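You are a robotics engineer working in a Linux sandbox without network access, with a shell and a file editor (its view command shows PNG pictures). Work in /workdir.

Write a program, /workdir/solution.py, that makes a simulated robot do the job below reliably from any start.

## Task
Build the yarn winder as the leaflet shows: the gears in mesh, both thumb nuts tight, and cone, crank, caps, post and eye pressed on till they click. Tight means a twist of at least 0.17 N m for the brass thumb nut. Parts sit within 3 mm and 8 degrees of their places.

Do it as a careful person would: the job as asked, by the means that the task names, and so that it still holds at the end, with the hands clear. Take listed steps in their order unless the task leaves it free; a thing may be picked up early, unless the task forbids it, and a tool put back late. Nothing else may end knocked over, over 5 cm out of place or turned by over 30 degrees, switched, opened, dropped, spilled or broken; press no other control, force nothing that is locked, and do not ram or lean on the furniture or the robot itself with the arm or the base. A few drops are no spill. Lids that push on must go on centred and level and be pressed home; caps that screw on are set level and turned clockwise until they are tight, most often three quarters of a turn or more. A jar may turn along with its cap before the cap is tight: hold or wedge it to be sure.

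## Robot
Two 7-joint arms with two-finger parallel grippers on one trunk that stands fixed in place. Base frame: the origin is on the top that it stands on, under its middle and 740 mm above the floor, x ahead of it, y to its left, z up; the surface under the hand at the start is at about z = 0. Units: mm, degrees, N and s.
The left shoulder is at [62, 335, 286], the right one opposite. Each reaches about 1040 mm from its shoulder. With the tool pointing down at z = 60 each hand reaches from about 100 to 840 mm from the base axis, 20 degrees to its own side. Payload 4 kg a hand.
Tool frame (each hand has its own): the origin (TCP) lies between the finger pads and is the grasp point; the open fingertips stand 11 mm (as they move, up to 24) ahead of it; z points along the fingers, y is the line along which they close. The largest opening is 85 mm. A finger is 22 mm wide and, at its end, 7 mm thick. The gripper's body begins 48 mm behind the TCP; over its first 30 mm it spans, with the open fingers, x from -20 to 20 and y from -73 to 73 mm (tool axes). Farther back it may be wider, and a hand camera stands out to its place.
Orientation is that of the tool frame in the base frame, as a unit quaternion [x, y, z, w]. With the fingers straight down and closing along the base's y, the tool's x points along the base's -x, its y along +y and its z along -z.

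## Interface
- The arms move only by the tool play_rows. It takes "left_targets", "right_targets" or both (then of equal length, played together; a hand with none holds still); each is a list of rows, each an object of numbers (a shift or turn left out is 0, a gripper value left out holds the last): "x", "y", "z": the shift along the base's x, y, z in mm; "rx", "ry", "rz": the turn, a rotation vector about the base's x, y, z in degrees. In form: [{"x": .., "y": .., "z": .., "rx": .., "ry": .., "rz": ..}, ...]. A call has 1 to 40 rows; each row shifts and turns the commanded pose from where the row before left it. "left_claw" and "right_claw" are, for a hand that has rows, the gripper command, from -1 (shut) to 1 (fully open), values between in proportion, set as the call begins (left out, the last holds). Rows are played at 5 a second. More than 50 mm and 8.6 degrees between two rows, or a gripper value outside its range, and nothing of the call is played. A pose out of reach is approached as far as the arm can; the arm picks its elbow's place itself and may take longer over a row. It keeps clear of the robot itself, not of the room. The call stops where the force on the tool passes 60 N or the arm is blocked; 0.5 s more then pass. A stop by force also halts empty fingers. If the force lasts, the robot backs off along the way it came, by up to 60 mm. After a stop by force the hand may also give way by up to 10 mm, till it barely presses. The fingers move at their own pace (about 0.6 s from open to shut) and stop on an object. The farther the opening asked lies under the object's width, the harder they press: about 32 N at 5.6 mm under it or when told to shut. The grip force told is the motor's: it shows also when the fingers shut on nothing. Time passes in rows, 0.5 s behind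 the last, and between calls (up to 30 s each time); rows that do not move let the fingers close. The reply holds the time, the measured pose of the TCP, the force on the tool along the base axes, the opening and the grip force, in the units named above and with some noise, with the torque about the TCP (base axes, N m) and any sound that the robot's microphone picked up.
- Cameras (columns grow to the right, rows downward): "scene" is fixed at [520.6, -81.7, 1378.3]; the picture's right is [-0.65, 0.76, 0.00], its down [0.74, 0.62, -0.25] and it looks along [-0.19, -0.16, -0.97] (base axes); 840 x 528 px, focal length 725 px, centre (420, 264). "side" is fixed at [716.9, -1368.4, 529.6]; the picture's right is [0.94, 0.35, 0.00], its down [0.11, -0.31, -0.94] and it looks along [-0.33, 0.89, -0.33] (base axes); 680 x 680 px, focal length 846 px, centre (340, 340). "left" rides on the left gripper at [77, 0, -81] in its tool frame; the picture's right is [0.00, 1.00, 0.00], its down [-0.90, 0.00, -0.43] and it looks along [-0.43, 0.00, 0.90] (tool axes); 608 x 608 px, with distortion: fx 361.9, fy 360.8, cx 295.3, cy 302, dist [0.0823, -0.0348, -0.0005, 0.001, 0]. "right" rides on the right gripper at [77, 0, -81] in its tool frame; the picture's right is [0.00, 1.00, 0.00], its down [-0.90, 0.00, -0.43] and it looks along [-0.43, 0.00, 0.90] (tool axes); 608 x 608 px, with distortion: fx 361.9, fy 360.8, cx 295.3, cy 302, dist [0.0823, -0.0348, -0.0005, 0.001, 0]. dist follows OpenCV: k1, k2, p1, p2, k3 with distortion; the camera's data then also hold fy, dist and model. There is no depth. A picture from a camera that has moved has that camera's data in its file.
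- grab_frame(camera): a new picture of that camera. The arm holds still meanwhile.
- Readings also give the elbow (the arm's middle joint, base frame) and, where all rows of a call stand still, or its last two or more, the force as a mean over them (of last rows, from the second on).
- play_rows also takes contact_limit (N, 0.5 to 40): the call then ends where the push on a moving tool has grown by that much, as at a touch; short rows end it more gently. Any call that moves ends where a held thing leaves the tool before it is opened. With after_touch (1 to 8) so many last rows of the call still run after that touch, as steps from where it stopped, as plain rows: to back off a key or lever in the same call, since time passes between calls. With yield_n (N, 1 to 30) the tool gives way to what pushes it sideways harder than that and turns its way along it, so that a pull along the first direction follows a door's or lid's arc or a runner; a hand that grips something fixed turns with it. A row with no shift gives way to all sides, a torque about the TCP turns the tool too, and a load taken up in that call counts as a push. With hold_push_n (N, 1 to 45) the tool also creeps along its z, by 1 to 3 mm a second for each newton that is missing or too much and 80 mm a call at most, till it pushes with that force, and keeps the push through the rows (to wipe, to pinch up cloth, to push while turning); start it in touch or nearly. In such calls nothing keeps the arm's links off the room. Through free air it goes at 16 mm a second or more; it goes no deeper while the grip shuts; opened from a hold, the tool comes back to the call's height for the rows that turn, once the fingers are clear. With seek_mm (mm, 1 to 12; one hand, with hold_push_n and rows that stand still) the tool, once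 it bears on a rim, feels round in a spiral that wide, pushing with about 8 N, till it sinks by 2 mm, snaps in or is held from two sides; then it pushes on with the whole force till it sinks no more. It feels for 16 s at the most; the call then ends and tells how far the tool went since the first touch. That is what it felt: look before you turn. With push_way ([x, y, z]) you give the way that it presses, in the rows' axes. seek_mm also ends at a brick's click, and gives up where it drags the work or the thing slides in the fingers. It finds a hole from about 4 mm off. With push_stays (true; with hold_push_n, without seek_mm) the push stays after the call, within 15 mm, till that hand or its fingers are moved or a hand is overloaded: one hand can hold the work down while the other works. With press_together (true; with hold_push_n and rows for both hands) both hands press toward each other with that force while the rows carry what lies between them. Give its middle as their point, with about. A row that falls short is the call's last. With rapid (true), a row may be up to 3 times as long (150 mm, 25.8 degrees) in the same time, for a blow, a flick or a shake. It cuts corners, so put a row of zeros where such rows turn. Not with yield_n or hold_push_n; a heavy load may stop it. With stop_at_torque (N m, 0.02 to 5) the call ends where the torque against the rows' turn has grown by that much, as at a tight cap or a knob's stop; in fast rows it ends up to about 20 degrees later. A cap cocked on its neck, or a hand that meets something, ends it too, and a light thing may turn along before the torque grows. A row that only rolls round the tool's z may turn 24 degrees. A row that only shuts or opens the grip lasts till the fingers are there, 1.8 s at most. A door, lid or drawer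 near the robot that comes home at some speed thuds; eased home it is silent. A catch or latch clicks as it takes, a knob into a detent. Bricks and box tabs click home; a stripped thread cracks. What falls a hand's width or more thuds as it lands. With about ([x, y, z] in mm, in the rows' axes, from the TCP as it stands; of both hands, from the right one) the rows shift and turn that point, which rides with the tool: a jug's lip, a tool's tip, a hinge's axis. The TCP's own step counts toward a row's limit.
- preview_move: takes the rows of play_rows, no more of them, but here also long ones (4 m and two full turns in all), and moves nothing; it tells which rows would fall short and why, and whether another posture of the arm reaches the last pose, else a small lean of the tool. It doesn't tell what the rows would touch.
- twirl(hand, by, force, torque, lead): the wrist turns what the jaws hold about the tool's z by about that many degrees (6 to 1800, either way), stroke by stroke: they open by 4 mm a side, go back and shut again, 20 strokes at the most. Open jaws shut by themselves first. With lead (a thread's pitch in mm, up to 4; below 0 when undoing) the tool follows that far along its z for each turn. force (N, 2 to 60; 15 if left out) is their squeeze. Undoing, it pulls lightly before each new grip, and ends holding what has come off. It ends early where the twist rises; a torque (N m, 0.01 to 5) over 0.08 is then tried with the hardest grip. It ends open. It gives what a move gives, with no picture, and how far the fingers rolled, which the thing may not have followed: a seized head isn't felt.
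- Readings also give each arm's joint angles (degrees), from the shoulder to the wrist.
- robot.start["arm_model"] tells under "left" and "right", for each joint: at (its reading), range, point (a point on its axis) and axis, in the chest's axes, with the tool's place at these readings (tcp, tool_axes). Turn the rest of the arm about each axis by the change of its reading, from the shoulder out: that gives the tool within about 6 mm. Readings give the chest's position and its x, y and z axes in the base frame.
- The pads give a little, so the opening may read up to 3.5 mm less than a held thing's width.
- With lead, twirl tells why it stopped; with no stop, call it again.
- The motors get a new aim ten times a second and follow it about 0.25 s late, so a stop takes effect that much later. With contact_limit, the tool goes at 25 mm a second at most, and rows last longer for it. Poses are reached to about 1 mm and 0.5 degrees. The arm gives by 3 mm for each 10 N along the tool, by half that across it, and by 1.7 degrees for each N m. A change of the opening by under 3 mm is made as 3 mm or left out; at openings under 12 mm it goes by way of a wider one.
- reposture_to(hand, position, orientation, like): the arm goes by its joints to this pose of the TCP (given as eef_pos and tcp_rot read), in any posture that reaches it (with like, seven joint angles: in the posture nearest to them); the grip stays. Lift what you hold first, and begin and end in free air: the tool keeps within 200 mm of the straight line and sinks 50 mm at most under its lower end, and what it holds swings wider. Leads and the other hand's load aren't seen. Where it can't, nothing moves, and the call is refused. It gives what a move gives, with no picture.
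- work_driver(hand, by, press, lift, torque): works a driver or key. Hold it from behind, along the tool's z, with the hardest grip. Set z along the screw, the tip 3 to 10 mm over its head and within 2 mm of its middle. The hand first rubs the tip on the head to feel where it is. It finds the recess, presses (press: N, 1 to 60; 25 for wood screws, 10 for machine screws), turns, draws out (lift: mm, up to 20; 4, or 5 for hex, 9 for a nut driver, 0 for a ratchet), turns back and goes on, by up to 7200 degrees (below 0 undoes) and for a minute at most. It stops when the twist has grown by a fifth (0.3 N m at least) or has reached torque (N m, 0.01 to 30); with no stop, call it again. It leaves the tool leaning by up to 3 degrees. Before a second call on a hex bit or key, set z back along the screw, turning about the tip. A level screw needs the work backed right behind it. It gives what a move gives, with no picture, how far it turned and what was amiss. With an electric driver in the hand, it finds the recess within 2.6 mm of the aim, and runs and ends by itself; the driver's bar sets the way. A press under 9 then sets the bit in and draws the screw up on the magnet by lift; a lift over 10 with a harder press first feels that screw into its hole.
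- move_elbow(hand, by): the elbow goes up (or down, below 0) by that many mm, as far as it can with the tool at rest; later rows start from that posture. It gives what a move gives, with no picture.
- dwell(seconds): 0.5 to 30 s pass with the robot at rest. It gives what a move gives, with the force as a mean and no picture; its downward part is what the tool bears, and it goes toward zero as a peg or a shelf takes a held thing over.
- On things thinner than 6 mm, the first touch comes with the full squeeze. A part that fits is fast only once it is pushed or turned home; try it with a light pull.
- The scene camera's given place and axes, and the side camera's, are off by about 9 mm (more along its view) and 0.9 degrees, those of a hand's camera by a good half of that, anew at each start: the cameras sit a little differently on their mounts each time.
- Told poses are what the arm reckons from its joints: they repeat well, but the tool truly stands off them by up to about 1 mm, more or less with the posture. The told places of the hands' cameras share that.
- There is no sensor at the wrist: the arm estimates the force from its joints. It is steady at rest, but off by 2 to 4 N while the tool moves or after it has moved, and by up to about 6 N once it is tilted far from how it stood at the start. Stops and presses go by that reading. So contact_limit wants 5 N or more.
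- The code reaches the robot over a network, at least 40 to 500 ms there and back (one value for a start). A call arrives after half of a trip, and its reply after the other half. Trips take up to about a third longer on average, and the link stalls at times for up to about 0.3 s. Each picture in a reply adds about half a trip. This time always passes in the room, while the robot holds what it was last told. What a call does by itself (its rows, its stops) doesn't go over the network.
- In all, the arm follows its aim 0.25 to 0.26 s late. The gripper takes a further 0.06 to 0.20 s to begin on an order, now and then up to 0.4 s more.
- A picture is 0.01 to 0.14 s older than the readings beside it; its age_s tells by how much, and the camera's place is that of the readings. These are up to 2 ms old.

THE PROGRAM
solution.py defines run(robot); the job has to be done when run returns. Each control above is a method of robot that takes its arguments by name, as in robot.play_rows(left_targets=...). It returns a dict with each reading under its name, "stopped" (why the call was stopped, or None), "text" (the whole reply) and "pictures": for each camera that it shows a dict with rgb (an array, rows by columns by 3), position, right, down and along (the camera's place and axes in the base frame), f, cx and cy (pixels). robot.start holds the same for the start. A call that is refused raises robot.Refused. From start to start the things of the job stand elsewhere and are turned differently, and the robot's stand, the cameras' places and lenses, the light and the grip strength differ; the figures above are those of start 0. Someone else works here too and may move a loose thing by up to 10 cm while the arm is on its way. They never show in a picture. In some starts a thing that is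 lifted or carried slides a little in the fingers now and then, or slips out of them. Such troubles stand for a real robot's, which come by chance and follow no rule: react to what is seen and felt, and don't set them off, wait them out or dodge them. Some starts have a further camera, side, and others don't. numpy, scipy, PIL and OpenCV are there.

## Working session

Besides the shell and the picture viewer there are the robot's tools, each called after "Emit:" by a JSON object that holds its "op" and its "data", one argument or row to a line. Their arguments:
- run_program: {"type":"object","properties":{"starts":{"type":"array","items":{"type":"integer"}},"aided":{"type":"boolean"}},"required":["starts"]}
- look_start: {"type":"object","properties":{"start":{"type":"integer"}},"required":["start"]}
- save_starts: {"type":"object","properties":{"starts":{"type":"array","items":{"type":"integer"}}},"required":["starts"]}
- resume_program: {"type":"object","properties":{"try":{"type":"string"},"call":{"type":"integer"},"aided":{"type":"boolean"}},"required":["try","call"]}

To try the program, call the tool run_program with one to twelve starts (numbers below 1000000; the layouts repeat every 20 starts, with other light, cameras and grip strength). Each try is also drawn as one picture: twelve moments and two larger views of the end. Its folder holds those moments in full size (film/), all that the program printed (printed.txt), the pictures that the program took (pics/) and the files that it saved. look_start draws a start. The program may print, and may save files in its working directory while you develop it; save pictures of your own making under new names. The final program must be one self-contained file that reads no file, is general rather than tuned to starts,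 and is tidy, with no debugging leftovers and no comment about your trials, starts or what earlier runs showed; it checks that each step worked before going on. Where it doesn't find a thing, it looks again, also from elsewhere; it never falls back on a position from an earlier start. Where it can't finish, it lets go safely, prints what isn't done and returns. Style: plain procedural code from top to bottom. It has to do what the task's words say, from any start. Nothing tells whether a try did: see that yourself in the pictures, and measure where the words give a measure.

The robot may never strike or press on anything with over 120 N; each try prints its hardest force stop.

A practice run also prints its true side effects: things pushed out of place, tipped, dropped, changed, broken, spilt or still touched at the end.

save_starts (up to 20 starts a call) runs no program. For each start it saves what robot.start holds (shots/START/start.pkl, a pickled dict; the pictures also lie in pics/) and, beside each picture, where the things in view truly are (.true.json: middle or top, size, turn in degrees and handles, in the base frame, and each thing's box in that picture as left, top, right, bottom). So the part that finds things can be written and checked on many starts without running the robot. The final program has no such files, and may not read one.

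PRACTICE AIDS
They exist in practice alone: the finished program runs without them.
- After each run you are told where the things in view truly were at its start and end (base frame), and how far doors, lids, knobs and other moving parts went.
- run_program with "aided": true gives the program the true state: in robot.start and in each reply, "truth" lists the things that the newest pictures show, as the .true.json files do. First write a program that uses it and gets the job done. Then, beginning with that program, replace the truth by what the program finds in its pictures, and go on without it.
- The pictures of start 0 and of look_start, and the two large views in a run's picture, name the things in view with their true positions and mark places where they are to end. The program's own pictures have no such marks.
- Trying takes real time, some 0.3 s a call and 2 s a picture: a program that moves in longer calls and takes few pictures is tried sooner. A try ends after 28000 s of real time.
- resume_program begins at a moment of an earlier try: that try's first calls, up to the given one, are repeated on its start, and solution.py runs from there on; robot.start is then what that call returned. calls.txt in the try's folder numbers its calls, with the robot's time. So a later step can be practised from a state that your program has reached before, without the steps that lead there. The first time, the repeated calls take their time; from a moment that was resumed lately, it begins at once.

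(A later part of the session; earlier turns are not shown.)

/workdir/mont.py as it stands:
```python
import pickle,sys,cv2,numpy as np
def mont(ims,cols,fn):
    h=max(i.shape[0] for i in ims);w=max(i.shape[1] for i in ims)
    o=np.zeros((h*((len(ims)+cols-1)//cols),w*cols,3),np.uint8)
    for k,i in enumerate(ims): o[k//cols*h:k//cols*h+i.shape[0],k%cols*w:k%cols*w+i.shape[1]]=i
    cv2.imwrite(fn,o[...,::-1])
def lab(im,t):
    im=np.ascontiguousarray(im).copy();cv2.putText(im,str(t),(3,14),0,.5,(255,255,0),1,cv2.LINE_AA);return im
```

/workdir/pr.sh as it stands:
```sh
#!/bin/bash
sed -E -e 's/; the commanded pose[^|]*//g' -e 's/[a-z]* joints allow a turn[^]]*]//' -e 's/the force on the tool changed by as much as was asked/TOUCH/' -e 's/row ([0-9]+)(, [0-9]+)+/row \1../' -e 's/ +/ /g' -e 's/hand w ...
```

Emit:
{"op": "run_program", "data": {
  "starts": [200,201,202,203,205,206,208,210]
}}

```text
start 200: the program ran to its end; ended at 1510 s after 676 calls; force stops 0; side effects: none; picture: runs/033_start200/film.png
truly, at the start (base frame, mm): brass bush middle [347.0, 6.0, 14.0], turned -51.0 degrees; brass bush middle [363.0, -344.0, 14.0], turned 101.0 degrees; brass bush middle [230.0, 14.0, 14.0], turned -82.0 degrees; blue pinion middle [-12.0, -147.0, 33.0], turned 175.0 degrees; white double gear middle [97.0, -190.0, 19.0], turned -158.0 degrees; green drive gear middle [539.0, -344.0, 33.0], turned 144.0 degrees; black spacer middle [323.0, -246.0, 16.0], turned -54.0 degrees; black spacer middle [337.0, -309.0, 16.0], turned -49.0 degrees; grey bridge plate middle [419.0, -94.0, 16.0], turned -45.0 degrees; white crank grip middle [688.0, -274.0, 12.0], turned -165.0 degrees; blue platter middle [165.0, -108.0, 14.0], turned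 43.0 degrees; brass thumb nut middle [500.0, -243.0, 7.0], turned 120.0 degrees; brass thumb nut middle [662.0, -333.0, 7.0], turned 62.0 degrees; purple crank middle [463.0, -528.0, 12.0], turned 83.0 degrees; black end cap middle [616.0, -319.0, 7.0], turned 58.0 degrees; white yarn cone middle [128.0, -11.0, 17.0], turned -145.0 degrees
truly, at the end (base frame, mm): brass bush middle [339.0, -169.0, 28.0], turned -54.0 degrees; brass bush middle [312.0, -141.0, 28.0], turned 82.0 degrees; brass bush middle [369.0, -199.0, 28.0], turned -54.0 degrees; blue pinion middle [312.0, -141.0, 50.0], turned 138.0 degrees; white double gear middle [339.0, -169.0, 36.0], turned 133.0 degrees; green drive gear middle [369.0, -200.0, 50.0], turned 137.0 degrees; black spacer middle [398.0, -229.0, 30.0], turned -145.0 degrees; black spacer middle [291.0, -119.0, 30.0], turned 25.0 degrees; grey bridge plate middle [345.0, -174.0, 50.0], turned -46.0 degrees; white crank grip middle [395.0, -224.0, 96.0], turned -90.0 degrees; blue platter middle [312.0, -141.0, 86.0], turned 138.0 degrees; brass thumb nut middle [398.0, -230.0, 61.0], turned -157.0 degrees; brass thumb nut middle [291.0, -119.0, 61.0], turned 95.0 degrees; purple crank middle [381.0, -211.0, 94.0], turned -43.0 degrees; black end cap middle [396.0, -224.0, 115.0], turned 132.0 degrees; white yarn cone middle [312.0, -141.0, 122.0], turned 128.0 degrees
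post: a part is not where it was
The yarn winder is built.

start 201: the program ran to its end; ended at 1368 s after 643 calls; force stops 0; side effects: none; picture: runs/033_start201/film.png
truly, at the start (base frame, mm): brass bush middle [169.0, -232.0, 14.0], turned 3.0 degrees; brass bush middle [145.0, -536.0, 14.0], turned 143.0 degrees; brass bush middle [327.0, -211.0, 14.0], turned 24.0 degrees; blue pinion middle [486.0, -52.0, 33.0], turned -115.0 degrees; white double gear middle [161.0, -66.0, 19.0], turned 67.0 degrees; green drive gear middle [297.0, -526.0, 33.0], turned -59.0 degrees; black spacer middle [141.0, -188.0, 16.0], turned 76.0 degrees; black spacer middle [379.0, -562.0, 16.0], turned 147.0 degrees; grey bridge plate middle [433.0, -364.0, 16.0], turned -88.0 degrees; white crank grip middle [329.0, -639.0, 12.0], turned -80.0 degrees; blue platter middle [259.0, -91.0, 14.0], turned 2.0 degrees; brass thumb nut middle [187.0, -466.0, 7.0], turned 155.0 degrees; brass thumb nut middle [177.0, -732.0, 7.0], turned -73.0 degrees; purple crank middle [141.0, -600.0, 12.0], turned 130.0 degrees; black end cap middle [387.0, -434.0, 7.0], turned 53.0 degrees; white yarn cone middle [416.0, -170.0, 17.0], turned 152.0 degrees
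truly, at the end (base frame, mm): brass bush middle [319.0, -360.0, 28.0], turned -27.0 degrees; brass bush middle [319.0, -402.0, 28.0], turned 34.0 degrees; brass bush middle [318.0, -321.0, 28.0], turned -166.0 degrees; blue pinion middle [318.0, -321.0, 50.0], turned 100.0 degrees; white double gear middle [319.0, -360.0, 36.0], turned -92.0 degrees; green drive gear middle [319.0, -403.0, 50.0], turned -89.0 degrees; black spacer middle [319.0, -444.0, 30.0], turned -148.0 degrees; black spacer middle [318.0, -291.0, 30.0], turned -154.0 degrees; grey bridge plate middle [319.0, -367.0, 50.0], turned -90.0 degrees; white crank grip middle [320.0, -438.0, 96.0], turned -5.0 degrees; blue platter middle [318.0, -321.0, 86.0], turned 10.0 degrees; brass thumb nut middle [319.0, -444.0, 61.0], turned -146.0 degrees; brass thumb nut middle [318.0, -290.0, 61.0], turned -135.0 degrees; purple crank middle [320.0, -419.0, 94.0], turned -89.0 degrees; black end cap middle [321.0, -438.0, 115.0], turned -66.0 degrees; white yarn cone middle [318.0, -321.0, 122.0], turned -71.0 degrees
The yarn winder is built.

start 202: the program ran to its end; ended at 1492 s after 681 calls; force stops 0; side effects: none; picture: runs/033_start202/film.png
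truly, at the start (base frame, mm): brass bush middle [441.0, -88.0, 14.0], turned -58.0 degrees; brass bush middle [303.0, -36.0, 14.0], turned 154.0 degrees; brass bush middle [148.0, -42.0, 14.0], turned -22.0 degrees; blue pinion middle [357.0, -40.0, 33.0], turned 148.0 degrees; white double gear middle [452.0, 143.0, 19.0], turned 12.0 degrees; green drive gear middle [504.0, -604.0, 33.0], turned -51.0 degrees; black spacer middle [219.0, -40.0, 16.0], turned 114.0 degrees; black spacer middle [227.0, -473.0, 16.0], turned 146.0 degrees; grey bridge plate middle [480.0, -213.0, 16.0], turned -90.0 degrees; white crank grip middle [438.0, -155.0, 12.0], turned -18.0 degrees; blue platter middle [200.0, 63.0, 14.0], turned -155.0 degrees; brass thumb nut middle [427.0, -353.0, 7.0], turned -14.0 degrees; brass thumb nut middle [287.0, -577.0, 7.0], turned -89.0 degrees; purple crank middle [90.0, -449.0, 12.0], turned 125.0 degrees; black end cap middle [317.0, -354.0, 7.0], turned -101.0 degrees; white yarn cone middle [623.0, 63.0, 17.0], turned 174.0 degrees
truly, at the end (base frame, mm): brass bush middle [370.0, -211.0, 28.0], turned 134.0 degrees; brass bush middle [371.0, -172.0, 28.0], turned 93.0 degrees; brass bush middle [369.0, -253.0, 28.0], turned 56.0 degrees; blue pinion middle [371.0, -172.0, 50.0], turned 87.0 degrees; white double gear middle [370.0, -211.0, 36.0], turned -91.0 degrees; green drive gear middle [370.0, -253.0, 50.0], turned 92.0 degrees; black spacer middle [370.0, -141.0, 30.0], turned -67.0 degrees; black spacer middle [369.0, -295.0, 30.0], turned -110.0 degrees; grey bridge plate middle [370.0, -218.0, 50.0], turned -91.0 degrees; white crank grip middle [371.0, -289.0, 96.0], turned 103.0 degrees; blue platter middle [371.0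, -172.0, 86.0], turned 177.0 degrees; brass thumb nut middle [371.0, -141.0, 61.0], turned 85.0 degrees; brass thumb nut middle [369.0, -295.0, 61.0], turned -154.0 degrees; purple crank middle [370.0, -270.0, 94.0], turned -89.0 degrees; black end cap middle [370.0, -290.0, 115.0], turned -102.0 degrees; white yarn cone middle [371.0, -172.0, 122.0], turned -157.0 degrees
The yarn winder is built.

start 203: the program ran to its end; ended at 2525 s after 1070 calls; force stops 0; side effects: none; picture: runs/033_start203/film.png
truly, at the start (base frame, mm): brass bush middle [447.0, 6.0, 14.0], turned 105.0 degrees; brass bush middle [332.0, 181.0, 14.0], turned 28.0 degrees; brass bush middle [222.0, 83.0, 14.0], turned -12.0 degrees; blue pinion middle [464.0, 101.0, 33.0], turned 129.0 degrees; white double gear middle [157.0, 109.0, 19.0], turned 161.0 degrees; green drive gear middle [346.0, -354.0, 33.0], turned -4.0 degrees; black spacer middle [175.0, -10.0, 16.0], turned -176.0 degrees; black spacer middle [338.0, -452.0, 16.0], turned -48.0 degrees; grey bridge plate middle [486.0, -115.0, 16.0], turned -90.0 degrees; white crank grip middle [202.0, -174.0, 12.0], turned -114.0 degrees; blue platter middle [410.0, 222.0, 14.0], turned -130.0 degrees; brass thumb nut middle [501.0, -447.0, 7.0], turned -179.0 degrees; brass thumb nut middle [437.0, -289.0, 7.0], turned 140.0 degrees; purple crank middle [600.0, -381.0, 12.0], turned -45.0 degrees; black end cap middle [431.0, -447.0, 7.0], turned 44.0 degrees; white yarn cone middle [575.0, 181.0, 17.0], turned -178.0 degrees
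truly, at the end (base frame, mm): brass bush middle [369.0, -71.0, 28.0], turned 55.0 degrees; brass bush middle [368.0, -110.0, 28.0], turned -5.0 degrees; brass bush middle [367.0, -151.0, 28.0], turned -13.0 degrees; blue pinion middle [369.0, -71.0, 50.0], turned 93.0 degrees; white double gear middle [368.0, -110.0, 36.0], turned 87.0 degrees; green drive gear middle [367.0, -151.0, 50.0], turned 89.0 degrees; black spacer middle [366.0, -193.0, 30.0], turned 92.0 degrees; black spacer middle [369.0, -40.0, 30.0], turned -168.0 degrees; grey bridge plate middle [368.0, -117.0, 50.0], turned -91.0 degrees; white crank grip middle [202.0, -174.0, 12.0], turned -114.0 degrees; blue platter middle [369.0, -71.0, 86.0], turned 93.0 degrees; brass thumb nut middle [369.0, -40.0, 61.0], turned 10.0 degrees; brass thumb nut middle [366.0, -193.0, 61.0], turned -63.0 degrees; purple crank middle [568.0, -254.0, 15.0], turned -157.0 degrees; black end cap middle [431.0, -447.0, 7.0], turned 44.0 degrees; white yarn cone middle [369.0, -71.0, 122.0], turned 26.0 degrees
first bush: the bush slipped out of the fingers
cone: the cone slipped out of the fingers
cone: the cone slipped out of the fingers
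green cap: a part is not where it was
crank: the crank slipped out of the fingers
Stopped: the crank was not found. Not done: crank, grip, end cap, post, eye

start 205: the program ran to its end; ended at 1680 s after 735 calls; force stops 0; side effects: none; picture: runs/033_start205/film.png
truly, at the start (base frame, mm): brass bush middle [399.0, 106.0, 14.0], turned 11.0 degrees; brass bush middle [398.0, -86.0, 14.0], turned 47.0 degrees; brass bush middle [159.0, -417.0, 14.0], turned -72.0 degrees; blue pinion middle [232.0, -229.0, 33.0], turned 139.0 degrees; white double gear middle [111.0, -96.0, 19.0], turned 70.0 degrees; green drive gear middle [185.0, -331.0, 33.0], turned -102.0 degrees; black spacer middle [343.0, -499.0, 16.0], turned -105.0 degrees; black spacer middle [249.0, -386.0, 16.0], turned -108.0 degrees; grey bridge plate middle [430.0, -263.0, 16.0], turned -90.0 degrees; white crank grip middle [138.0, -476.0, 12.0], turned 19.0 degrees; blue platter middle [486.0, 104.0, 14.0], turned -48.0 degrees; brass thumb nut middle [92.0, -425.0, 7.0], turned 60.0 degrees; brass thumb nut middle [273.0, -555.0, 7.0], turned -168.0 degrees; purple crank middle [361.0, -433.0, 12.0], turned -75.0 degrees; black end cap middle [405.0, -692.0, 7.0], turned 47.0 degrees; white yarn cone middle [296.0, -89.0, 17.0], turned -130.0 degrees
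truly, at the end (base frame, mm): brass bush middle [320.0, -262.0, 28.0], turned 161.0 degrees; brass bush middle [320.0, -223.0, 28.0], turned 49.0 degrees; brass bush middle [319.0, -304.0, 28.0], turned 138.0 degrees; blue pinion middle [320.0, -223.0, 50.0], turned 97.0 degrees; white double gear middle [320.0, -262.0, 36.0], turned 88.0 degrees; green drive gear middle [319.0, -304.0, 50.0], turned -90.0 degrees; black spacer middle [320.0, -192.0, 30.0], turned -59.0 degrees; black spacer middle [319.0, -346.0, 30.0], turned 96.0 degrees; grey bridge plate middle [319.0, -269.0, 50.0], turned -91.0 degrees; white crank grip middle [319.0, -338.0, 97.0], turned -58.0 degrees; blue platter middle [320.0, -223.0, 86.0], turned -83.0 degrees; brass thumb nut middle [318.0, -346.0, 61.0], turned 177.0 degrees; brass thumb nut middle [320.0, -192.0, 61.0], turned -87.0 degrees; purple crank middle [319.0, -319.0, 95.0], turned -90.0 degrees; black end cap middle [319.0, -339.0, 116.0], turned 121.0 degrees; white yarn cone middle [320.0, -223.0, 122.0], turned -84.0 degrees
The yarn winder is built.

start 206: the program ran to its end; ended at 1502 s after 720 calls; force stops 0; side effects: none; picture: runs/033_start206/film.png
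truly, at the start (base frame, mm): brass bush middle [356.0, 210.0, 14.0], turned 24.0 degrees; brass bush middle [81.0, -218.0, 14.0], turned -174.0 degrees; brass bush middle [337.0, -296.0, 14.0], turned 17.0 degrees; blue pinion middle [514.0, 114.0, 33.0], turned 55.0 degrees; white double gear middle [94.0, 171.0, 19.0], turned -89.0 degrees; green drive gear middle [240.0, -534.0, 33.0], turned 176.0 degrees; black spacer middle [177.0, -245.0, 16.0], turned 122.0 degrees; black spacer middle [249.0, -467.0, 16.0], turned -142.0 degrees; grey bridge plate middle [430.0, -163.0, 16.0], turned -90.0 degrees; white crank grip middle [237.0, -195.0, 12.0], turned 39.0 degrees; blue platter middle [259.0, 46.0, 14.0], turned 142.0 degrees; brass thumb nut middle [379.0, -569.0, 7.0], turned -95.0 degrees; brass thumb nut middle [191.0, -116.0, 7.0], turned 158.0 degrees; purple crank middle [416.0, -404.0, 12.0], turned -2.0 degrees; black end cap middle [469.0, -446.0, 7.0], turned -141.0 degrees; white yarn cone middle [446.0, -5.0, 17.0], turned 18.0 degrees
truly, at the end (base frame, mm): brass bush middle [320.0, -161.0, 28.0], turned 113.0 degrees; brass bush middle [320.0, -204.0, 28.0], turned -83.0 degrees; brass bush middle [321.0, -123.0, 28.0], turned -13.0 degrees; blue pinion middle [321.0, -123.0, 50.0], turned -96.0 degrees; white double gear middle [320.0, -162.0, 36.0], turned 90.0 degrees; green drive gear middle [320.0, -204.0, 50.0], turned -91.0 degrees; black spacer middle [321.0, -91.0, 30.0], turned 31.0 degrees; black spacer middle [319.0, -245.0, 30.0], turned -157.0 degrees; grey bridge plate middle [321.0, -169.0, 50.0], turned -91.0 degrees; white crank grip middle [319.0, -240.0, 96.0], turned -52.0 degrees; blue platter middle [321.0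, -123.0, 86.0], turned 173.0 degrees; brass thumb nut middle [321.0, -92.0, 61.0], turned 111.0 degrees; brass thumb nut middle [319.0, -246.0, 61.0], turned 64.0 degrees; purple crank middle [319.0, -220.0, 94.0], turned -91.0 degrees; black end cap middle [319.0, -240.0, 115.0], turned -67.0 degrees; white yarn cone middle [321.0, -123.0, 122.0], turned 130.0 degrees
The yarn winder is built.

start 208: the program ran to its end; ended at 1564 s after 694 calls; force stops 0; side effects: none; picture: runs/033_start208/film.png
truly, at the start (base frame, mm): brass bush middle [274.0, 82.0, 14.0], turned -164.0 degrees; brass bush middle [55.0, -109.0, 14.0], turned 104.0 degrees; brass bush middle [129.0, 2.0, 14.0], turned 139.0 degrees; blue pinion middle [384.0, -240.0, 33.0], turned -36.0 degrees; white double gear middle [40.0, 184.0, 19.0], turned -127.0 degrees; green drive gear middle [305.0, -358.0, 33.0], turned -7.0 degrees; black spacer middle [497.0, -139.0, 16.0], turned -134.0 degrees; black spacer middle [79.0, -47.0, 16.0], turned 163.0 degrees; grey bridge plate middle [349.0, -23.0, 16.0], turned -45.0 degrees; white crank grip middle [424.0, -137.0, 12.0], turned 87.0 degrees; blue platter middle [214.0, -209.0, 14.0], turned -51.0 degrees; brass thumb nut middle [487.0, -204.0, 7.0], turned -175.0 degrees; brass thumb nut middle [410.0, -380.0, 7.0], turned 74.0 degrees; purple crank middle [525.0, -419.0, 12.0], turned 158.0 degrees; black end cap middle [268.0, -234.0, 7.0], turned 54.0 degrees; white yarn cone middle [-61.0, -109.0, 17.0], turned 134.0 degrees
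truly, at the end (base frame, mm): brass bush middle [242.0, -70.0, 28.0], turned 148.0 degrees; brass bush middle [269.0, -98.0, 28.0], turned 90.0 degrees; brass bush middle [298.0, -128.0, 28.0], turned -57.0 degrees; blue pinion middle [242.0, -70.0, 50.0], turned 117.0 degrees; white double gear middle [269.0, -98.0, 36.0], turned 142.0 degrees; green drive gear middle [299.0, -128.0, 50.0], turned -48.0 degrees; black spacer middle [220.0, -47.0, 30.0], turned 165.0 degrees; black spacer middle [328.0, -158.0, 30.0], turned 132.0 degrees; grey bridge plate middle [274.0, -103.0, 50.0], turned -46.0 degrees; white crank grip middle [323.0, -155.0, 96.0], turned 71.0 degrees; blue platter middle [242.0, -70.0, 86.0], turned 27.0 degrees; brass thumb nut middle [221.0, -47.0, 61.0], turned -177.0 degrees; brass thumb nut middle [328.0, -158.0, 61.0], turned -82.0 degrees; purple crank middle [310.0, -141.0, 94.0], turned -48.0 degrees; black end cap middle [323.0, -155.0, 115.0], turned 24.0 degrees; white yarn cone middle [242.0, -70.0, 122.0], turned -124.0 degrees
The yarn winder is built.

start 210: the program ran to its end; ended at 1516 s after 696 calls; force stops 0; side effects: none; picture: runs/033_start210/film.png
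truly, at the start (base frame, mm): brass bush middle [192.0, 194.0, 14.0], turned 54.0 degrees; brass bush middle [179.0, 390.0, 14.0], turned -9.0 degrees; brass bush middle [86.0, 167.0, 14.0], turned -118.0 degrees; blue pinion middle [409.0, 538.0, 33.0], turned 12.0 degrees; white double gear middle [221.0, 470.0, 19.0], turned -91.0 degrees; green drive gear middle [252.0, -59.0, 33.0], turned 31.0 degrees; black spacer middle [104.0, -1.0, 16.0], turned -148.0 degrees; black spacer middle [254.0, 389.0, 16.0], turned 74.0 degrees; grey bridge plate middle [380.0, 187.0, 16.0], turned -90.0 degrees; white crank grip middle [415.0, 348.0, 12.0], turned -93.0 degrees; blue platter middle [331.0, 536.0, 14.0], turned 166.0 degrees; brass thumb nut middle [288.0, -149.0, 7.0], turned 21.0 degrees; brass thumb nut middle [488.0, -157.0, 7.0], turned -81.0 degrees; purple crank middle [202.0, -137.0, 12.0], turned 162.0 degrees; black end cap middle [338.0, 61.0, 7.0], turned -41.0 degrees; white yarn cone middle [69.0, 504.0, 17.0], turned 118.0 degrees
truly, at the end (base frame, mm): brass bush middle [271.0, 228.0, 28.0], turned 142.0 degrees; brass bush middle [269.0, 147.0, 28.0], turned -140.0 degrees; brass bush middle [270.0, 189.0, 28.0], turned -55.0 degrees; blue pinion middle [270.0, 229.0, 50.0], turned -93.0 degrees; white double gear middle [270.0, 190.0, 36.0], turned -87.0 degrees; green drive gear middle [269.0, 147.0, 50.0], turned -173.0 degrees; black spacer middle [268.0, 106.0, 30.0], turned 73.0 degrees; black spacer middle [272.0, 259.0, 30.0], turned -167.0 degrees; grey bridge plate middle [270.0, 183.0, 50.0], turned -91.0 degrees; white crank grip middle [274.0, 112.0, 96.0], turned 9.0 degrees; blue platter middle [270.0, 229.0, 86.0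], turned 179.0 degrees; brass thumb nut middle [268.0, 105.0, 61.0], turned -149.0 degrees; brass thumb nut middle [272.0, 259.0, 61.0], turned 110.0 degrees; purple crank middle [271.0, 131.0, 94.0], turned -83.0 degrees; black end cap middle [274.0, 112.0, 115.0], turned -28.0 degrees; white yarn cone middle [270.0, 229.0, 122.0], turned -7.0 degrees
The yarn winder is built.
```

```bash
cd /workdir; W=220 ./pr.sh 033_start203 | grep -n -A200 "STEP crank" | head -150
```

```text
309:[1488s c557 p114] STEP crank 0 call 671
310-[1488s c557 p114] detour crank right 45 (602.7,-354.3,13.1) yaw -45.3 lean 90.0 to (311.1,121.4,0.0) yaw -120.0 lean 0.0
311-[1491s c558 p114] elbow right [-43. 21. 55. 82. -18. 86. 18.] 23 to [-49. 19. 45. 82. -14. 85. 14.] 18 [-0.1 -0.1 0.2 0. 0. 0. ]
312-[1497s c560 p114] posture right [-41. 48. -8. 108. -71. 41. 144.] [-66. 60. -48. 107. -14. 19. 97.]
313-[1497s c560 p115] look crank [ 3. -0.4 -0.2 0. 0. -0.7] fit 0.95 share 1.01 score 0.75
314-[1502s c563 p115] grip crank right tilt 45 [ 0.1 0.1 0.8 -0.1 -0.3 -0.2] F [0.46, -0.55, -0.08] M [-0.13, -0.12, 0.02] w 8.0 g 32.6
315-[1518s c568 p115] stopped: play_rows stopped in row 11 (right hand): the held thing left the tool
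316-[1518s c568 p115] SOUND heard: thud | stopped in row 11 (right hand): the held thing left the tool
317-[1518s c568 p115] SETBACK the crank slipped out of the fingers
318-[1523s c571 p116] search 0 ['crank'] [ 569. -355. 6.]
319-[1526s c572 p116] elbow right [ 13. 31. 25. 76. -13. 76. 12.] 14 to [ 13. 31. 25. 76. -13. 76. 12.] 14 [ 0. -0.1 -0.2 0. 0. 0. ]
320-[1529s c574 p117] search 1 ['crank'] [445. -29. 6.]
321-[1533s c576 p119] search 2 ['crank'] [ 594. -380. 6.]
322-[1562s c584 p123] examined crank [312. -55. 10.] promise 0.27 (262.7,26.2,142.2) yaw -172.8 lean 143.7 score 0.12 colour -0.84 even 0 certainty 0.0
323-[1582s c586 p123] posture right [ -21. 29. -1. 126. -102. 33. 144.] [-22. 29. -2. 125. 79. -33. -37.]
324-[1584s c588 p124] posture right [ -21. 29. -1. 126. -102. 33. 144.] [-22. 29. -2. 125. 79. -33. -37.]
325-[1585s c590 p125] posture right [ -21. 29. -1. 125. -100. 33. 142.] [-22. 29. -2. 125. 79. -33. -37.]
326-[1585s c590 p126] examined crank [ 706. -269. 10.] promise 0.24 (739.8,-209.4,109.8) yaw -24.7 lean 90.6 score 0.00 colour -0.31 even 0 certainty 0.0
327-[1598s c592 p127] search 3 ['crank'] [571. 195. 6.]
328-[1605s c594 p129] search 4 ['crank'] [ 218. -528. 6.]
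329-[1609s c596 p131] search 5 ['crank'] [ 517. -630. 6.]
330-[1618s c598 p133] search 6 ['crank'] [ 96. 147. 6.]
331-[1628s c600 p134] posture right [-23. 2. -56. 122. -12. 79. 152.] [124. -16. 79. 125. -3. 76. 133.]
332-[1628s c600 p135] search 7 ['crank'] [ 45. -177. 6.]
333-[1642s c604 p137] posture right [-14. 9. -56. 129. 36. 36. 111.] [ 27. 4. -11. 130. 25. 32. 122.]
334-[1650s c606 p139] examined crank [ 367. -167. 94.] promise 0.10 (409.3,-100.3,22.8) yaw -91.7 lean 85.5 score 0.34 colour -0.31 even 0 certainty 0.0
335-[1685s c609 p140] elbow right [-14. 44. -12. 84. -0. 71. -26.] 10 to [-14. 44. -12. 84. -0. 71. -26.] 10 [ 0. 0. 0.2 -0.1 -0.1 0. ]
336-[1693s c612 p141] elbow right [-24. 31. -40. 122. 66. 35. 84.] 21 to [-11. 27. -22. 122. 55. 26. 94.] 11 [ 0.3 -0.1 0.1 0. -0. -0.1]
337-[1697s c614 p142] examined crank [ 497. -346. 10.] promise 0.10 (560.4,-294.4,79.5) yaw 3.5 lean 110.7 score 0.31 colour -0.53 even 0 certainty 0.0
338-[1717s c617 p142] elbow right [ 12. 44. -36. 65. -5. 73. 72.] 27 to [ 22. 40. -15. 66. -21. 75. 82.] 11 [ 0. -0.5 0.6 0. 0. 0. ]
339-[1718s c618 p143] search 8 ['crank'] [347. 371. 6.]
340-[1742s c625 p145] posture left [ -6. 46. 8. 96. -56. 66. 140.] [-39. 58. -49. 95. -7. 45. 101.]
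341-[1747s c628 p146] elbow left [ 52. 44. 45. 91. -37. 62. 10.] 30 to [ 39. 40. 22. 90. -20. 56. -3.] 14 [-0.3 -0.5 0.1 -0.1 0. -0.2]
342-[1748s c629 p147] examined crank [540. 82. 10.] promise 0.22 (481.0,28.6,105.6) yaw 17.1 lean 71.7 score 0.25 colour -0.23 even 0 certainty 0.0
343-[1770s c634 p149] elbow left [-45. 45. -39. 120. 45. -11. 6.] 28 to [-31. 39. -19. 120. 68. -23. -22.] 13 [-0.1 -0.3 0.1 0. 0. 0. ]
344-[1772s c636 p150] examined crank [709. 262. 10.] promise 0.09 (796.4,229.6,137.8) yaw -95.4 lean 150.5 score 0.00 colour -0.89 even 0 certainty 0.0
345-[1786s c638 p150] posture left [ 16. 35. -7. 130. 140. -53. -19.] [-16. 50. -56. 129. -0. 40. 115.]
346-[1801s c643 p151] elbow left [ 37. -30. -71. 120. 171. -66. 108.] 43 to [ 40. -25. -73. 120. 175. -64. 101.] 37 [-0.4 -0.7 0.2 -0.1 0.3 -0.2]
347-[1804s c645 p151] elbow left [ 28. -48. -86. 128. 162. -53. 106.] 59 to [ 28. -38. -96. 129. 174. -49. 90.] 45 [-0.2 0.3 0.2 -0. 0.4 -0. ]
348-[1805s c646 p151] posture left [ 24. -59. -106. 130. 162. -43. 90.] [ 17. -48. -121. 130. 2. 40. -114.]
349-[1807s c647 p152] elbow right [-43. 21. 55. 82. -17. 86. 17.] 23 to [-50. 19. 44. 82. -13. 84. 13.] 17 [-0.1 0. 0.2 -0.1 0.1 0. ]
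350-[1816s c649 p153] examined crank [56. 46. 10.] promise 0.09 (-14.1,29.2,110.1) yaw -90.1 lean 45.8 score 0.25 colour -0.37 even 0 certainty 0.0
351-[1836s c651 p154] search 9 ['crank'] [ 619. -355. 6.]
352-[1843s c653 p156] search 10 ['crank'] [ 68. -477. 6.]
353-[1865s c659 p159] elbow left [ 24. -59. -106. 130. 162. -43. 90.] 56 to [ 20. -52. -116. 130. 175. -41. 74.] 46 [0. 0. 0. 0. 0. 0.]
354-[1868s c662 p159] elbow left [ 34. -49. -87. 123. 176. -60. 93.] 59 to [ 34. -49. -87. 123. 176. -60. 93.] 59 [-0.3 -0.3 -0.3 -0. -0.3 0.2]
355-[1878s c664 p159] posture left [ -8. 46. -30. 107. 149. -48. -52.] [-20. 55. -52. 106. -6. 42. 105.]
356-[1878s c664 p160] examined crank [312. -55. 10.] promise 0.27 (271.7,5.8,117.4) yaw 178.0 lean 69.4 score 0.21 colour -0.66 even 0 certainty 0.0
357-[1902s c667 p160] elbow left [ -8. 46. -30. 107. 149. -48. -52.] 22 to [ 2. 43. -15. 107. 138. -54. -42.] 11 [-0.3 0.3 -0.2 -0.1 -0.1 0.1]
358-[1912s c670 p160] elbow left [ 53. 36. 42. 65. 172. -83. 103.] 27 to [ 53. 36. 42. 64. 172. -83. 103.] 27 [ 0. 0. 0. 0.1 -0.1 0.2]
359-[1913s c671 p160] posture left [ 65. 43. 55. 72. 170. -74. 102.] [ 38. 36. 2. 71. 24. 78. -103.]
360-[1914s c672 p160] elbow left [ 65. 43. 55. 72. 170. -74. 102.] 38 to [ 64. 42. 53. 72. 172. -74. 101.] 36 [0. 0. 0.3 0. 0. 0. ]
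361-[1926s c675 p160] reposture left [ 83. 20. 60. 78. -17. 92. 17.] [44. 14. 3. 76. -1. 89. 1.]
362-[1935s c678 p161] search 11 ['crank'] [621. 195. 6.]
363-[1944s c681 p162] elbow left [ -9. -21. 62. 114. 17. 82. -70.] 30 to [-27. -13. 54. 114. 10. 80. -58.] 16 [-0.1 0.3 0. 0. 0.1 -0. ]
364-[1947s c683 p162] elbow left [-35. -23. 62. 121. 12. 81. -55.] 31 to [-65. -11. 45. 121. 2. 79. -36.] 11 [ 0.6 0.7 0. -0.1 0.1 -0.1]
365-[1949s c684 p163] search 12 ['crank'] [ 72. 398. 6.]
366-[1956s c686 p163] posture right [ -30. 30. -13. 125. -102. 27. 146.] [-22. 29. -2. 125. 79. -33. -37.]
367-[1957s c688 p164] posture right [ -30. 30. -13. 125. -101. 27. 145.] [-22. 29. -2. 125. 79. -33. -37.]
368-[1959s c690 p165] posture right [ -30. 30. -13. 125. -102. 28. 146.] [-22. 29. -2. 125. 79. -33. -37.]
369-[1959s c690 p166] examined crank [ 706. -269. 10.] promise 0.24 (739.8,-209.4,109.8) yaw -24.7 lean 90.6 score 0.00 colour -0.31 even 0 certainty 0.0
370-[1973s c693 p166] posture right [ -3. -32. -56. 130. -23. 47. -11.] [ 94. -10. 4. 132. 30. 50. -78.]
371-[1973s c693 p167] search 13 ['crank'] [270. -28. 6.]
372-[1977s c694 p167] elbow right [ -3. -32. -56. 130. -23. 47. -11.] 48 to [ 36. -14. -42. 130. 14. 44. -57.] 15 [ 0.1 0.1 0.2 -0. 0.1 0.1]
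373-[1982s c696 p168] search 14 ['crank'] [ 492. -655. 6.]
374-[1989s c699 p168] elbow right [-20. 32. -15. 74. 8. 76. 23.] 10 to [-20. 32. -15. 74. 8. 76. 23.] 10 [ 0. 0. -0.2 0. 0. 0. ]
375-[1992s c701 p168] elbow right [-14. 33. -23. 74. 13. 76. 41.] 14 to [ -7. 32. -10. 74. 5. 75. 46.] 6 [-0.1 0.2 0.7 0.2 -0.1 -0.2]
376-[1994s c703 p168] elbow right [ -2. 32. -18. 74. 10. 76. 64.] 11 to [ -2. 32. -18. 74. 10. 75. 64.] 11 [ 0. 0. -0.1 0.1 0.1 -0.2]
377-[2001s c705 p169] elbow right [ 32. 48. -28. 80. 48. 51. 101.] 21 to [ 46. 45. -2. 81. 24. 43. 116.] 3 [ 0.5 -0.1 0.5 0.1 -0. -0.1]
378-[2027s c712 p171] examined crank [540. 82. 10.] promise 0.22 (474.9,7.5,78.4) yaw 18.3 lean 63.6 score 0.50 colour -0.35 even 0 certainty 0.0
379-[2046s c715 p171] elbow left [ 41. 34. 53. 86. -21. 96. -77.] 31 to [ 25. 28. 24. 85. -10. 92. -90.] 12 [ 0.3 -0.5 -0.4 0. -0.1 -0.2]
380-[2050s c716 p171] posture left [ 23. 33. 55. 103. -21. 104. -168.] [-52. 42. -64. 100. 6. 94. 132.]
381-[2050s c716 p172] search 15 ['crank'] [ 97. 222. 6.]
382-[2053s c717 p172] elbow left [ 23. 33. 55. 103. -21. 104. -168.] 29 to [ 15. 29. 41. 103. -19. 101. -176.] 20 [0. 0.2 0. 0. 0. 0. ]
383-[2058s c719 p173] search 16 ['crank'] [623. 470. 6.]
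384-[2060s c720 p173] elbow left [ -8. 39. 15. 61. -9. 82. -69.] 9 to [ -8. 39. 15. 61. -9. 82. -69.] 9 [-0.1 -0.1 0.1 0. 0. 0.2]
385-[2070s c723 p173] elbow left [ 12. 39. -45. 78. 12. 67. 67.] 30 to [ 28. 32. -14. 79. -8. 67. 83.] 9 [ 0. -0.3 0.1 -0.1 -0.1 0. ]
386-[2082s c727 p174] elbow right [-40. 22. 60. 83. -20. 86. 20.] 26 to [-62. 17. 25. 82. -7. 83. 8.] 9 [-0.1 -0.1 0.1 0.2 -0.1 0. ]
387-[2099s c732 p175] posture right [ 3. 16. -51. 122. 42. 53. 70.] [ 40. 10. -5. 123. 29. 46. 85.]
388-[2099s c732 p176] examined crank [ 367. -167. 94.] promise 0.10 (364.9,-149.9,66.4) yaw -95.0 lean 10.8 score 0.21 colour -0.53 even 0 certainty 0.0
389-[2138s c735 p177] search 17 ['crank'] [ 68. -502. 6.]
390-[2145s c737 p178] search 18 ['crank'] [495. -80. 6.]
391-[2147s c738 p178] elbow right [ 8. 36. -42. 75. 24. 78. -49.] 27 to [ 17. 32. -24. 75. 13. 76. -41.] 15 [ 0.1 0. -0.1 0.1 -0.1 0. ]
392-[2152s c741 p179] elbow right [-16. 44. -14. 84. 1. 70. -27.] 11 to [ -6. 43. 2. 85. -10. 71. -18.] 1 [0. 0. 0. 0. 0.1 0. ]
393-[2163s c745 p181] examined crank [ 497. -346. 10.] promise 0.10 (553.2,-279.6,108.1) yaw -58.8 lean 106.3 score 0.38 colour -0.33 even 0 certainty 0.0
394-[2181s c748 p181] elbow right [-14. 36. -17. 68. 9. 89. 71.] 12 to [-14. 36. -17. 68. 9. 89. 71.] 12 [-0.1 -0.5 0.1 -0.2 -0.1 -0.1]
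395-[2183s c750 p181] elbow right [-25. 42. -22. 60. 2. 90. 89.] 17 to [-20. 40. -10. 60. -6. 90. 94.] 8 [-0.4 0.1 0. -0.2 0.1 0. ]
396-[2184s c751 p182] search 19 ['crank'] [ 619. -355. 6.]
397-[2186s c752 p182] elbow right [-32. 46. -15. 54. -12. 91. 111.] 13 to [-32. 46. -15. 54. -12. 91. 111.] 13 [0.1 0.2 0.2 0. 0. 0. ]
398-[2195s c755 p182] elbow right [ 32. -20. -44. 107. -18. 86. 70.] 29 to [ 66. -14. -24. 108. -10. 82. 54.] 12 [0.4 0.3 0.1 0. 0.1 0. ]
399-[2198s c756 p182] posture right [ 77. 14. -74. 115. 14. 81. -7.] [128. 4. -11. 116. 4. 79. 9.]
400-[2198s c756 p183] search 20 ['crank'] [ 19. -227. 6.]
401-[2200s c757 p183] elbow right [ 77. 14. -74. 115. 14. 81. -7.] 18 to [ 83. 10. -63. 115. 10. 80. -1.] 12 [ 0.4 0.4 -0.2 0. 0. 0. ]
402-[2212s c762 p184] posture right [ 2. 40. 9. 112. -45. 68. 158.] [-37. 54. -52. 111. -1. 50. 113.]
403-[2221s c765 p185] elbow right [-28. 24. 64. 83. -26. 92. 40.] 28 to [-40. 18. 42. 82. -17. 88. 31.] 16 [ 0.4 0.4 0.3 -0.1 0. 0.2]
404-[2230s c768 p186] examined crank [312. -55. 10.] promise 0.27 (357.0,-30.0,84.8) yaw 87.5 lean 70.0 score 0.22 colour -0.35 even 0 certainty 0.0
405-[2255s c770 p187] search 21 ['crank'] [596. 145. 6.]
406-[2261s c772 p188] search 0 ['eye', 'crank', 'end cap', 'grip', 'post'] [296. 96. 6.] []
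407-[2261s c772 p188] found post (435.7,95.0,0.0) yaw 2.7 lean 0.0 rank 0.26 weight 0.8
408-[2268s c775 p189] search 1 ['eye', 'crank', 'end cap', 'grip'] [ 344. -379. 6.] []
409-[2268s c775 p189] found grip (203.7,-174.2,-0.1) yaw 0.0 lean 0.0 rank 0.49 weight 0.5
410-[2268s c775 p189] found eye (172.6,-355.0,7.8) yaw -83.8 lean 90.0 rank 0.32 weight 0.5
411-[2275s c777 p189] posture right [ 20. 32. 54. 105. -30. 59. -104.] [ -19. 24. -2. 104. 1. 52. -134.]
412-[2275s c777 p190] search 2 ['crank', 'end cap'] [ 443. -454. 6.] [('end cap', 0.36), ('end cap', 0.22), ('end cap', 0.19)]
413-[2275s c777 p190] found end cap (430.8,-446.8,0.0) yaw 0.0 lean 0.0 rank 0.46 weight 2.0
414-[2279s c778 p190] elbow left [ 23. 50. -23. 58. -29. 69. 92.] 20 to [ 28. 49. -12. 58. -38. 73. 96.] 10 [-0.3 -0.1 0.4 0.2 0.4 -0. ]
415-[2289s c781 p190] elbow right [ 20. 32. 54. 105. -30. 59. -104.] 28 to [ -0. 25. 23. 104. -11. 53. -122.] 10 [-0.1 -0.2 0. 0. 0. 0. ]
416-[2301s c784 p191] search 3 ['crank'] [ 95. -128. 6.] []
417-[2307s c786 p192] search 4 ['crank'] [597. 295. 6.] []
418-[2316s c788 p192] posture right [ -18. -24. 42. 129. 17. 70. -128.] [ -78. -14. 3. 128. 1. 66. -100.]
419-[2316s c788 p193] search 5 ['crank'] [ 93. -503. 6.] []
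420-[2319s c789 p193] elbow left [-38. 24. 64. 83. -21. 86. 22.] 29 to [-50. 18. 42. 82. -12. 84. 13.] 16 [ 0.1 0.1 0.5 -0.3 -0.1 0. ]
421-[2324s c791 p194] search 6 ['crank'] [172. 347. 6.] []
422-[2326s c792 p194] elbow left [ -73. -23. -90. 117. -5. 81. -132.] 32 to [ -81. -12. -109. 117. 3. 80. -147.] 16 [-0.3 0.1 0.1 -0.1 0.1 -0.1]
423-[2331s c795 p194] elbow left [ -86. -24. -110. 103. 25. 48. -140.] 30 to [-112. -14. -149. 104. 45. 57. -158.] 10 [-1.4 0.2 0.4 -0. -0. -0.2]
424-[2336s c796 p194] posture left [-117. -50. -149. 60. 127. -37. -138.] [ 52. 47. 1. 61. -15. 28. 19.]
425-[2336s c796 p195] search 7 ['crank'] [ 643. -530. 6.] []
426-[2339s c797 p195] elbow left [-117. -50. -149. 60. 127. -37. -138.] 25 to [-127. -47. -173. 60. 154. -30. -152.] 7 [-0.6 -0.4 0. 0. 0. 0. ]
427-[2345s c799 p195] posture left [ 5. -21. -66. 120. 160. -70. -33.] [ 88. -5. -6. 122. -1. 64. 116.]
428-[2345s c799 p196] search 8 ['crank'] [46. 98. 6.] []
429-[2349s c800 p196] elbow left [ 5. -21. -66. 120. 160. -70. -33.] 30 to [ 40. -7. -48. 121. 174. -64. -56.] 9 [ 0.3 -0.2 0.1 0. 0. 0. ]
430-[2363s c803 p197] search 9 ['crank'] [ 495. -105. 6.] []
431-[2366s c804 p197] elbow right [ -18. -24. 42. 129. 17. 69. -128.] 29 to [ -39. -18. 31. 129. 10. 67. -116.] 16 [ 0.1 -0.1 0. 0.1 0.1 -0. ]
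432-[2370s c806 p198] search 10 ['crank'] [ 243. -528. 6.] []
433-[2385s c811 p198] elbow right [ 41. 47. -36. 55. 43. 67. -49.] 29 to [ 49. 44. -15. 56. 26. 62. -41.] 12 [ 0.4 -0.2 -0.5 -0. -0. 0.1]
434-[2387s c812 p199] search 11 ['crank'] [597. 295. 6.] []
435-[2391s c814 p200] search 12 ['crank'] [ 22. 398. 6.] []
436-[2399s c816 p200] posture right [ 41. -11. -38. 124. -7. 65. 104.] [ 93. -9. 4. 125. 1. 64. 91.]
437-[2399s c816 p201] search 13 ['crank'] [ 70. -102. 6.] []
438-[2407s c818 p202] search 14 ['crank'] [ 618. -580. 6.] []
439-[2415s c820 p203] search 15 ['crank'] [546. 120. 6.] []
440-[2422s c822 p204] search 16 ['crank'] [ 18. -502. 6.] []
441-[2431s c824 p205] search 17 ['crank'] [272. 372. 6.] []
442-[2442s c827 p206] search 18 ['crank'] [46. 73. 6.] []
443-[2450s c829 p207] search 19 ['crank'] [ 495. -155. 6.] []
444-[2453s c830 p207] elbow left [ 56. 52. 31. 37. -24. 95. -68.] 25 to [ 54. 51. 23. 37. -18. 94. -70.] 18 [ 0. 0. 0.3 0. -0.1 -0. ]
445-[2462s c833 p207] elbow left [-12. -20. 76. 110. 16. 87. -33.] 29 to [-22. -10. 77. 110. 9. 84. -20.] 14 [0.4 0.6 0.6 0.1 0. 0.1]
446-[2465s c834 p207] posture left [-22. -17. 91. 118. 14. 82. -15.] [-115. 3. 12. 117. 2. 79. 6.]
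447-[2465s c834 p208] search 20 ['crank'] [ -3. 398. 6.] []
448-[2467s c835 p208] elbow left [-22. -17. 91. 118. 14. 82. -15.] 22 to [-17. -8. 105. 118. 8. 80. -2.] 9 [-0.3 -0.1 -0.3 -0.1 -0.1 -0. ]
449-[2474s c839 p208] elbow left [ 94. -30. 114. 82. 41. 94. -79.] 34 to [110. -21. 145. 81. 28. 86. -67.] 14 [-0.2 0.3 0.8 0. 0. 0.1]
450-[2478s c841 p208] elbow left [137. -39. 141. 65. 29. 85. -84.] 25 to [151. -35. 172. 65. 11. 81. -71.] 4 [-0.3 0.9 -0.2 -0. -0.2 0.1]
451-[2480s c842 p208] posture left [147. -41. 150. 61. 19. 82. -83.] [-17. 39. 1. 59. -1. 82. -72.]
452-[2480s c842 p209] search 21 ['crank'] [623. 495. 6.] []
453-[2482s c843 p209] elbow left [147. -41. 150. 61. 19. 82. -83.] 20 to [152. -40. 162. 60. 12. 81. -78.] 12 [0.1 0.1 0. 0. 0. 0. ]
454-[2491s c846 p209] elbow left [ 95. 20. 74. 33. -12. 72. -19.] 46 to [ 92. 18. 60. 33. -1. 72. -23.] 35 [-0.1 0.7 1. -0.2 -0. 0. ]
455-[2496s c847 p210] search 22 ['crank'] [ 618. -580. 6.] []
456-[2507s c850 p210] elbow left [ -7. 27. 62. 77. -23. 89. 22.] 31 to [-16. 22. 42. 77. -14. 86. 14.] 19 [-0.1 0.1 0.2 -0.1 -0.1 0. ]
457-[2520s c854 p210] posture right [ 74. 12. -78. 117. 11. 81. -8.] [119. 2. -25. 118. 3. 79. 5.]
458-[2520s c854 p211] search 23 ['crank'] [ 19. -252. 6.] []
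```

View /workdir/runs/033_start203/film.png

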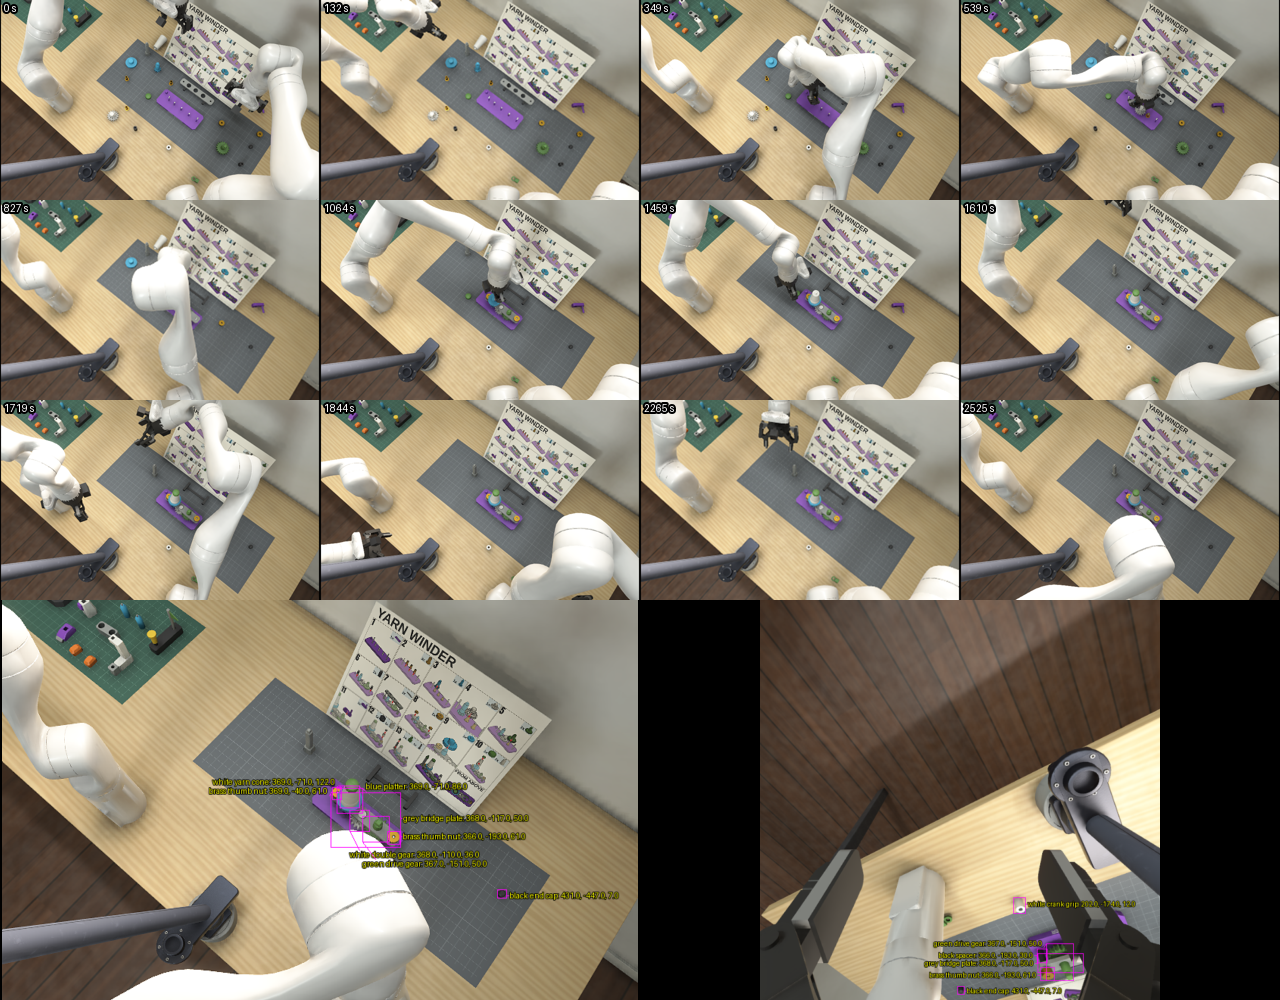

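```bash
cd /workdir; cat t66.py; cat t70.py; cat mo.py; ls runs/033_start203/pics | sed -n '110,130p'; grep -n "leaflet" runs/033_start203/log.txt; sed -n '676,690p' runs/033_start203/calls.txt | cut -c1-300
```

```text
import sys
exec(open('off.py').read())
def load_run(run):
    st=pickle.load(open(sorted(glob.glob(f'runs/{run}/state_first_bush*'))[0],'rb'))
    vars(world).clear(); vars(world).update(st); world.postures={}; world.shots=[]
    return [mkview(d) for d in pickle.load(open(f'runs/{run}/shots.pkl','rb')) if d['name'] in HANDS]
if __name__=='__main__':
    ims=[]
    for run in sys.argv[1:]:
        views=load_run(run); post=[t for t in world.things if t.kind=='post'][0]; print(fmt(post.T))
        world.things=all_but(post)
        for i,v in enumerate(views):
            m=apply(post.T,SHAPES['post'].middle); d=norm(m-v.told[:3,3])
            if in_sight(v,project(v,m),20) and d<600:
                sort_pixels(v); blank_out(v,loose_parts())
                fit,share,T=match_outline(v,'post',post.T,4); sc=settle('post',post.T,[v],(3,2,1.5))[1]
                print(run,i,round(d),'fit %.2f share %.2f score %.2f'%(fit,share,sc))
                a=overlay(v,[],m,70,1.7); w=Record(**vars(v)); w.rgb=np.dstack([v.masks['grey']*255,v.open*120,v.open*120]).astype(np.uint8); b=overlay(w,[],m,70,1.7)
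                ims.append(np.vstack([a,b]))
    ims=ims[:14]
    while len(ims)%7: ims.append(0*ims[0])
    cv2.imwrite('v/a.png',np.vstack([np.hstack(ims[i:i+7]) for i in range(0,len(ims),7)])[...,::-1])
exec(open("t65.py").read().split("if __name__=='__main__':\n  for")[0])
def moves(d):
    f=open(d+'/moves.pkl','rb'); M=[]
    while True:
        try: M.append(pickle.load(f))
        except EOFError: return M
np.set_printoptions(precision=1,suppress=True,linewidth=200)
if __name__=='__main__':
    load_state('runs/032_start120/state_cone_0.pkl'); M=moves('runs/032_start120')
    world.robot.q={h:M[-2][2][h][0] for h in HANDS}; world.now=world.robot.reply()
    part=loose_parts('cone')[0]; part.T=pose((2.3,-3.4,0))@part.T; part.hand='right'; part.in_hand=inv(tool('right'))@part.T; part.width=33.5; world.robot.w['right']=33.9
    world.robot.q={h:M[-1][2][h][0] for h in HANDS}; world.now=world.robot.reply(); part.T=tool('right')@part.in_hand
    cloud=obstacles(); T=tool('right')
    print(fmt(T),room_at('right',T,cloud,33.9),headroom(T,33.9),link_room('right',joints('right')),arms_apart('right',joints('right')),fmt(in_the_open('right',T,cloud,33.9)))
    G=raised(pose((169.1,57.9,20.9))@spin(60)@pose(-part.T[:3,3])@part.T,30)@inv(part.in_hand)
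    print(fmt(G),easiest_posture('right',G),room_at('right',G,cloud,33.9),headroom(G,33.9),fmt(in_the_open('right',G,cloud,33.9)))
    t0=time.time(); n=0
    for legs in routes('right',G,cloud,33.9):
        P=[T]+[x for l in legs for x in l]; n+=1
        rooms=np.array([room_at('right',x,cloud,33.9) for x in P[::2]]); i=rooms.argmin()
        print(n,len(P),is_free('right',P,cloud,33.9),rooms.min().round(),fmt(P[2*i]),2*i,'%.1f'%(time.time()-t0))
        if n>12: break
    print(n,time.time()-t0)
# mo.py run pattern... -> v/a.png montage of overlays
import sys,glob,cv2,os
from mont import *
run=glob.glob(f'runs/{sys.argv[1]}*')[0];fs=[]
size=int(os.environ.get('S',480));cols=int(os.environ.get('C',4))
for p in sys.argv[2:]: fs+=sorted(glob.glob(f'{run}/*{p}*.jpg'))
mont([lab(cv2.resize(cv2.imread(f)[...,::-1],(size,size),interpolation=cv2.INTER_AREA),os.path.basename(f)[:-4]) for f in fs],min(cols,len(fs)),os.environ.get('O','v/a.png'));print(len(fs))
130_right.png
134_right.json
134_right.png
135_scene.json
135_scene.png
139_right.json
139_right.png
149_right.json
149_right.png
157_right.json
157_right.png
166_right.json
166_right.png
173_right.json
173_right.png
174_scene.json
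174_scene.png
177_left.json
177_left.png
187_left.json
187_left.png
12:[86s c18 p6] leaflet (-20.0,157.0,0.0) yaw -2.0 lean 0.0 (-19.4,156.8,-0.1) yaw -1.5 lean 0.0
676 1498.2 s play_rows
677 1500.5 s play_rows
678 1501.7 s play_rows
679 1502.7 s play_rows
680 1503.0 s preview_move
681 1510.5 s play_rows
682 1515.4 s preview_move
683 1518.2 s play_rows
684 1519.1 s preview_move
685 1521.7 s play_rows
686 1522.9 s play_rows
687 1523.0 s grab_frame
688 1525.5 s move_elbow
689 1525.7 s preview_move
690 1528.7 s play_rows
```

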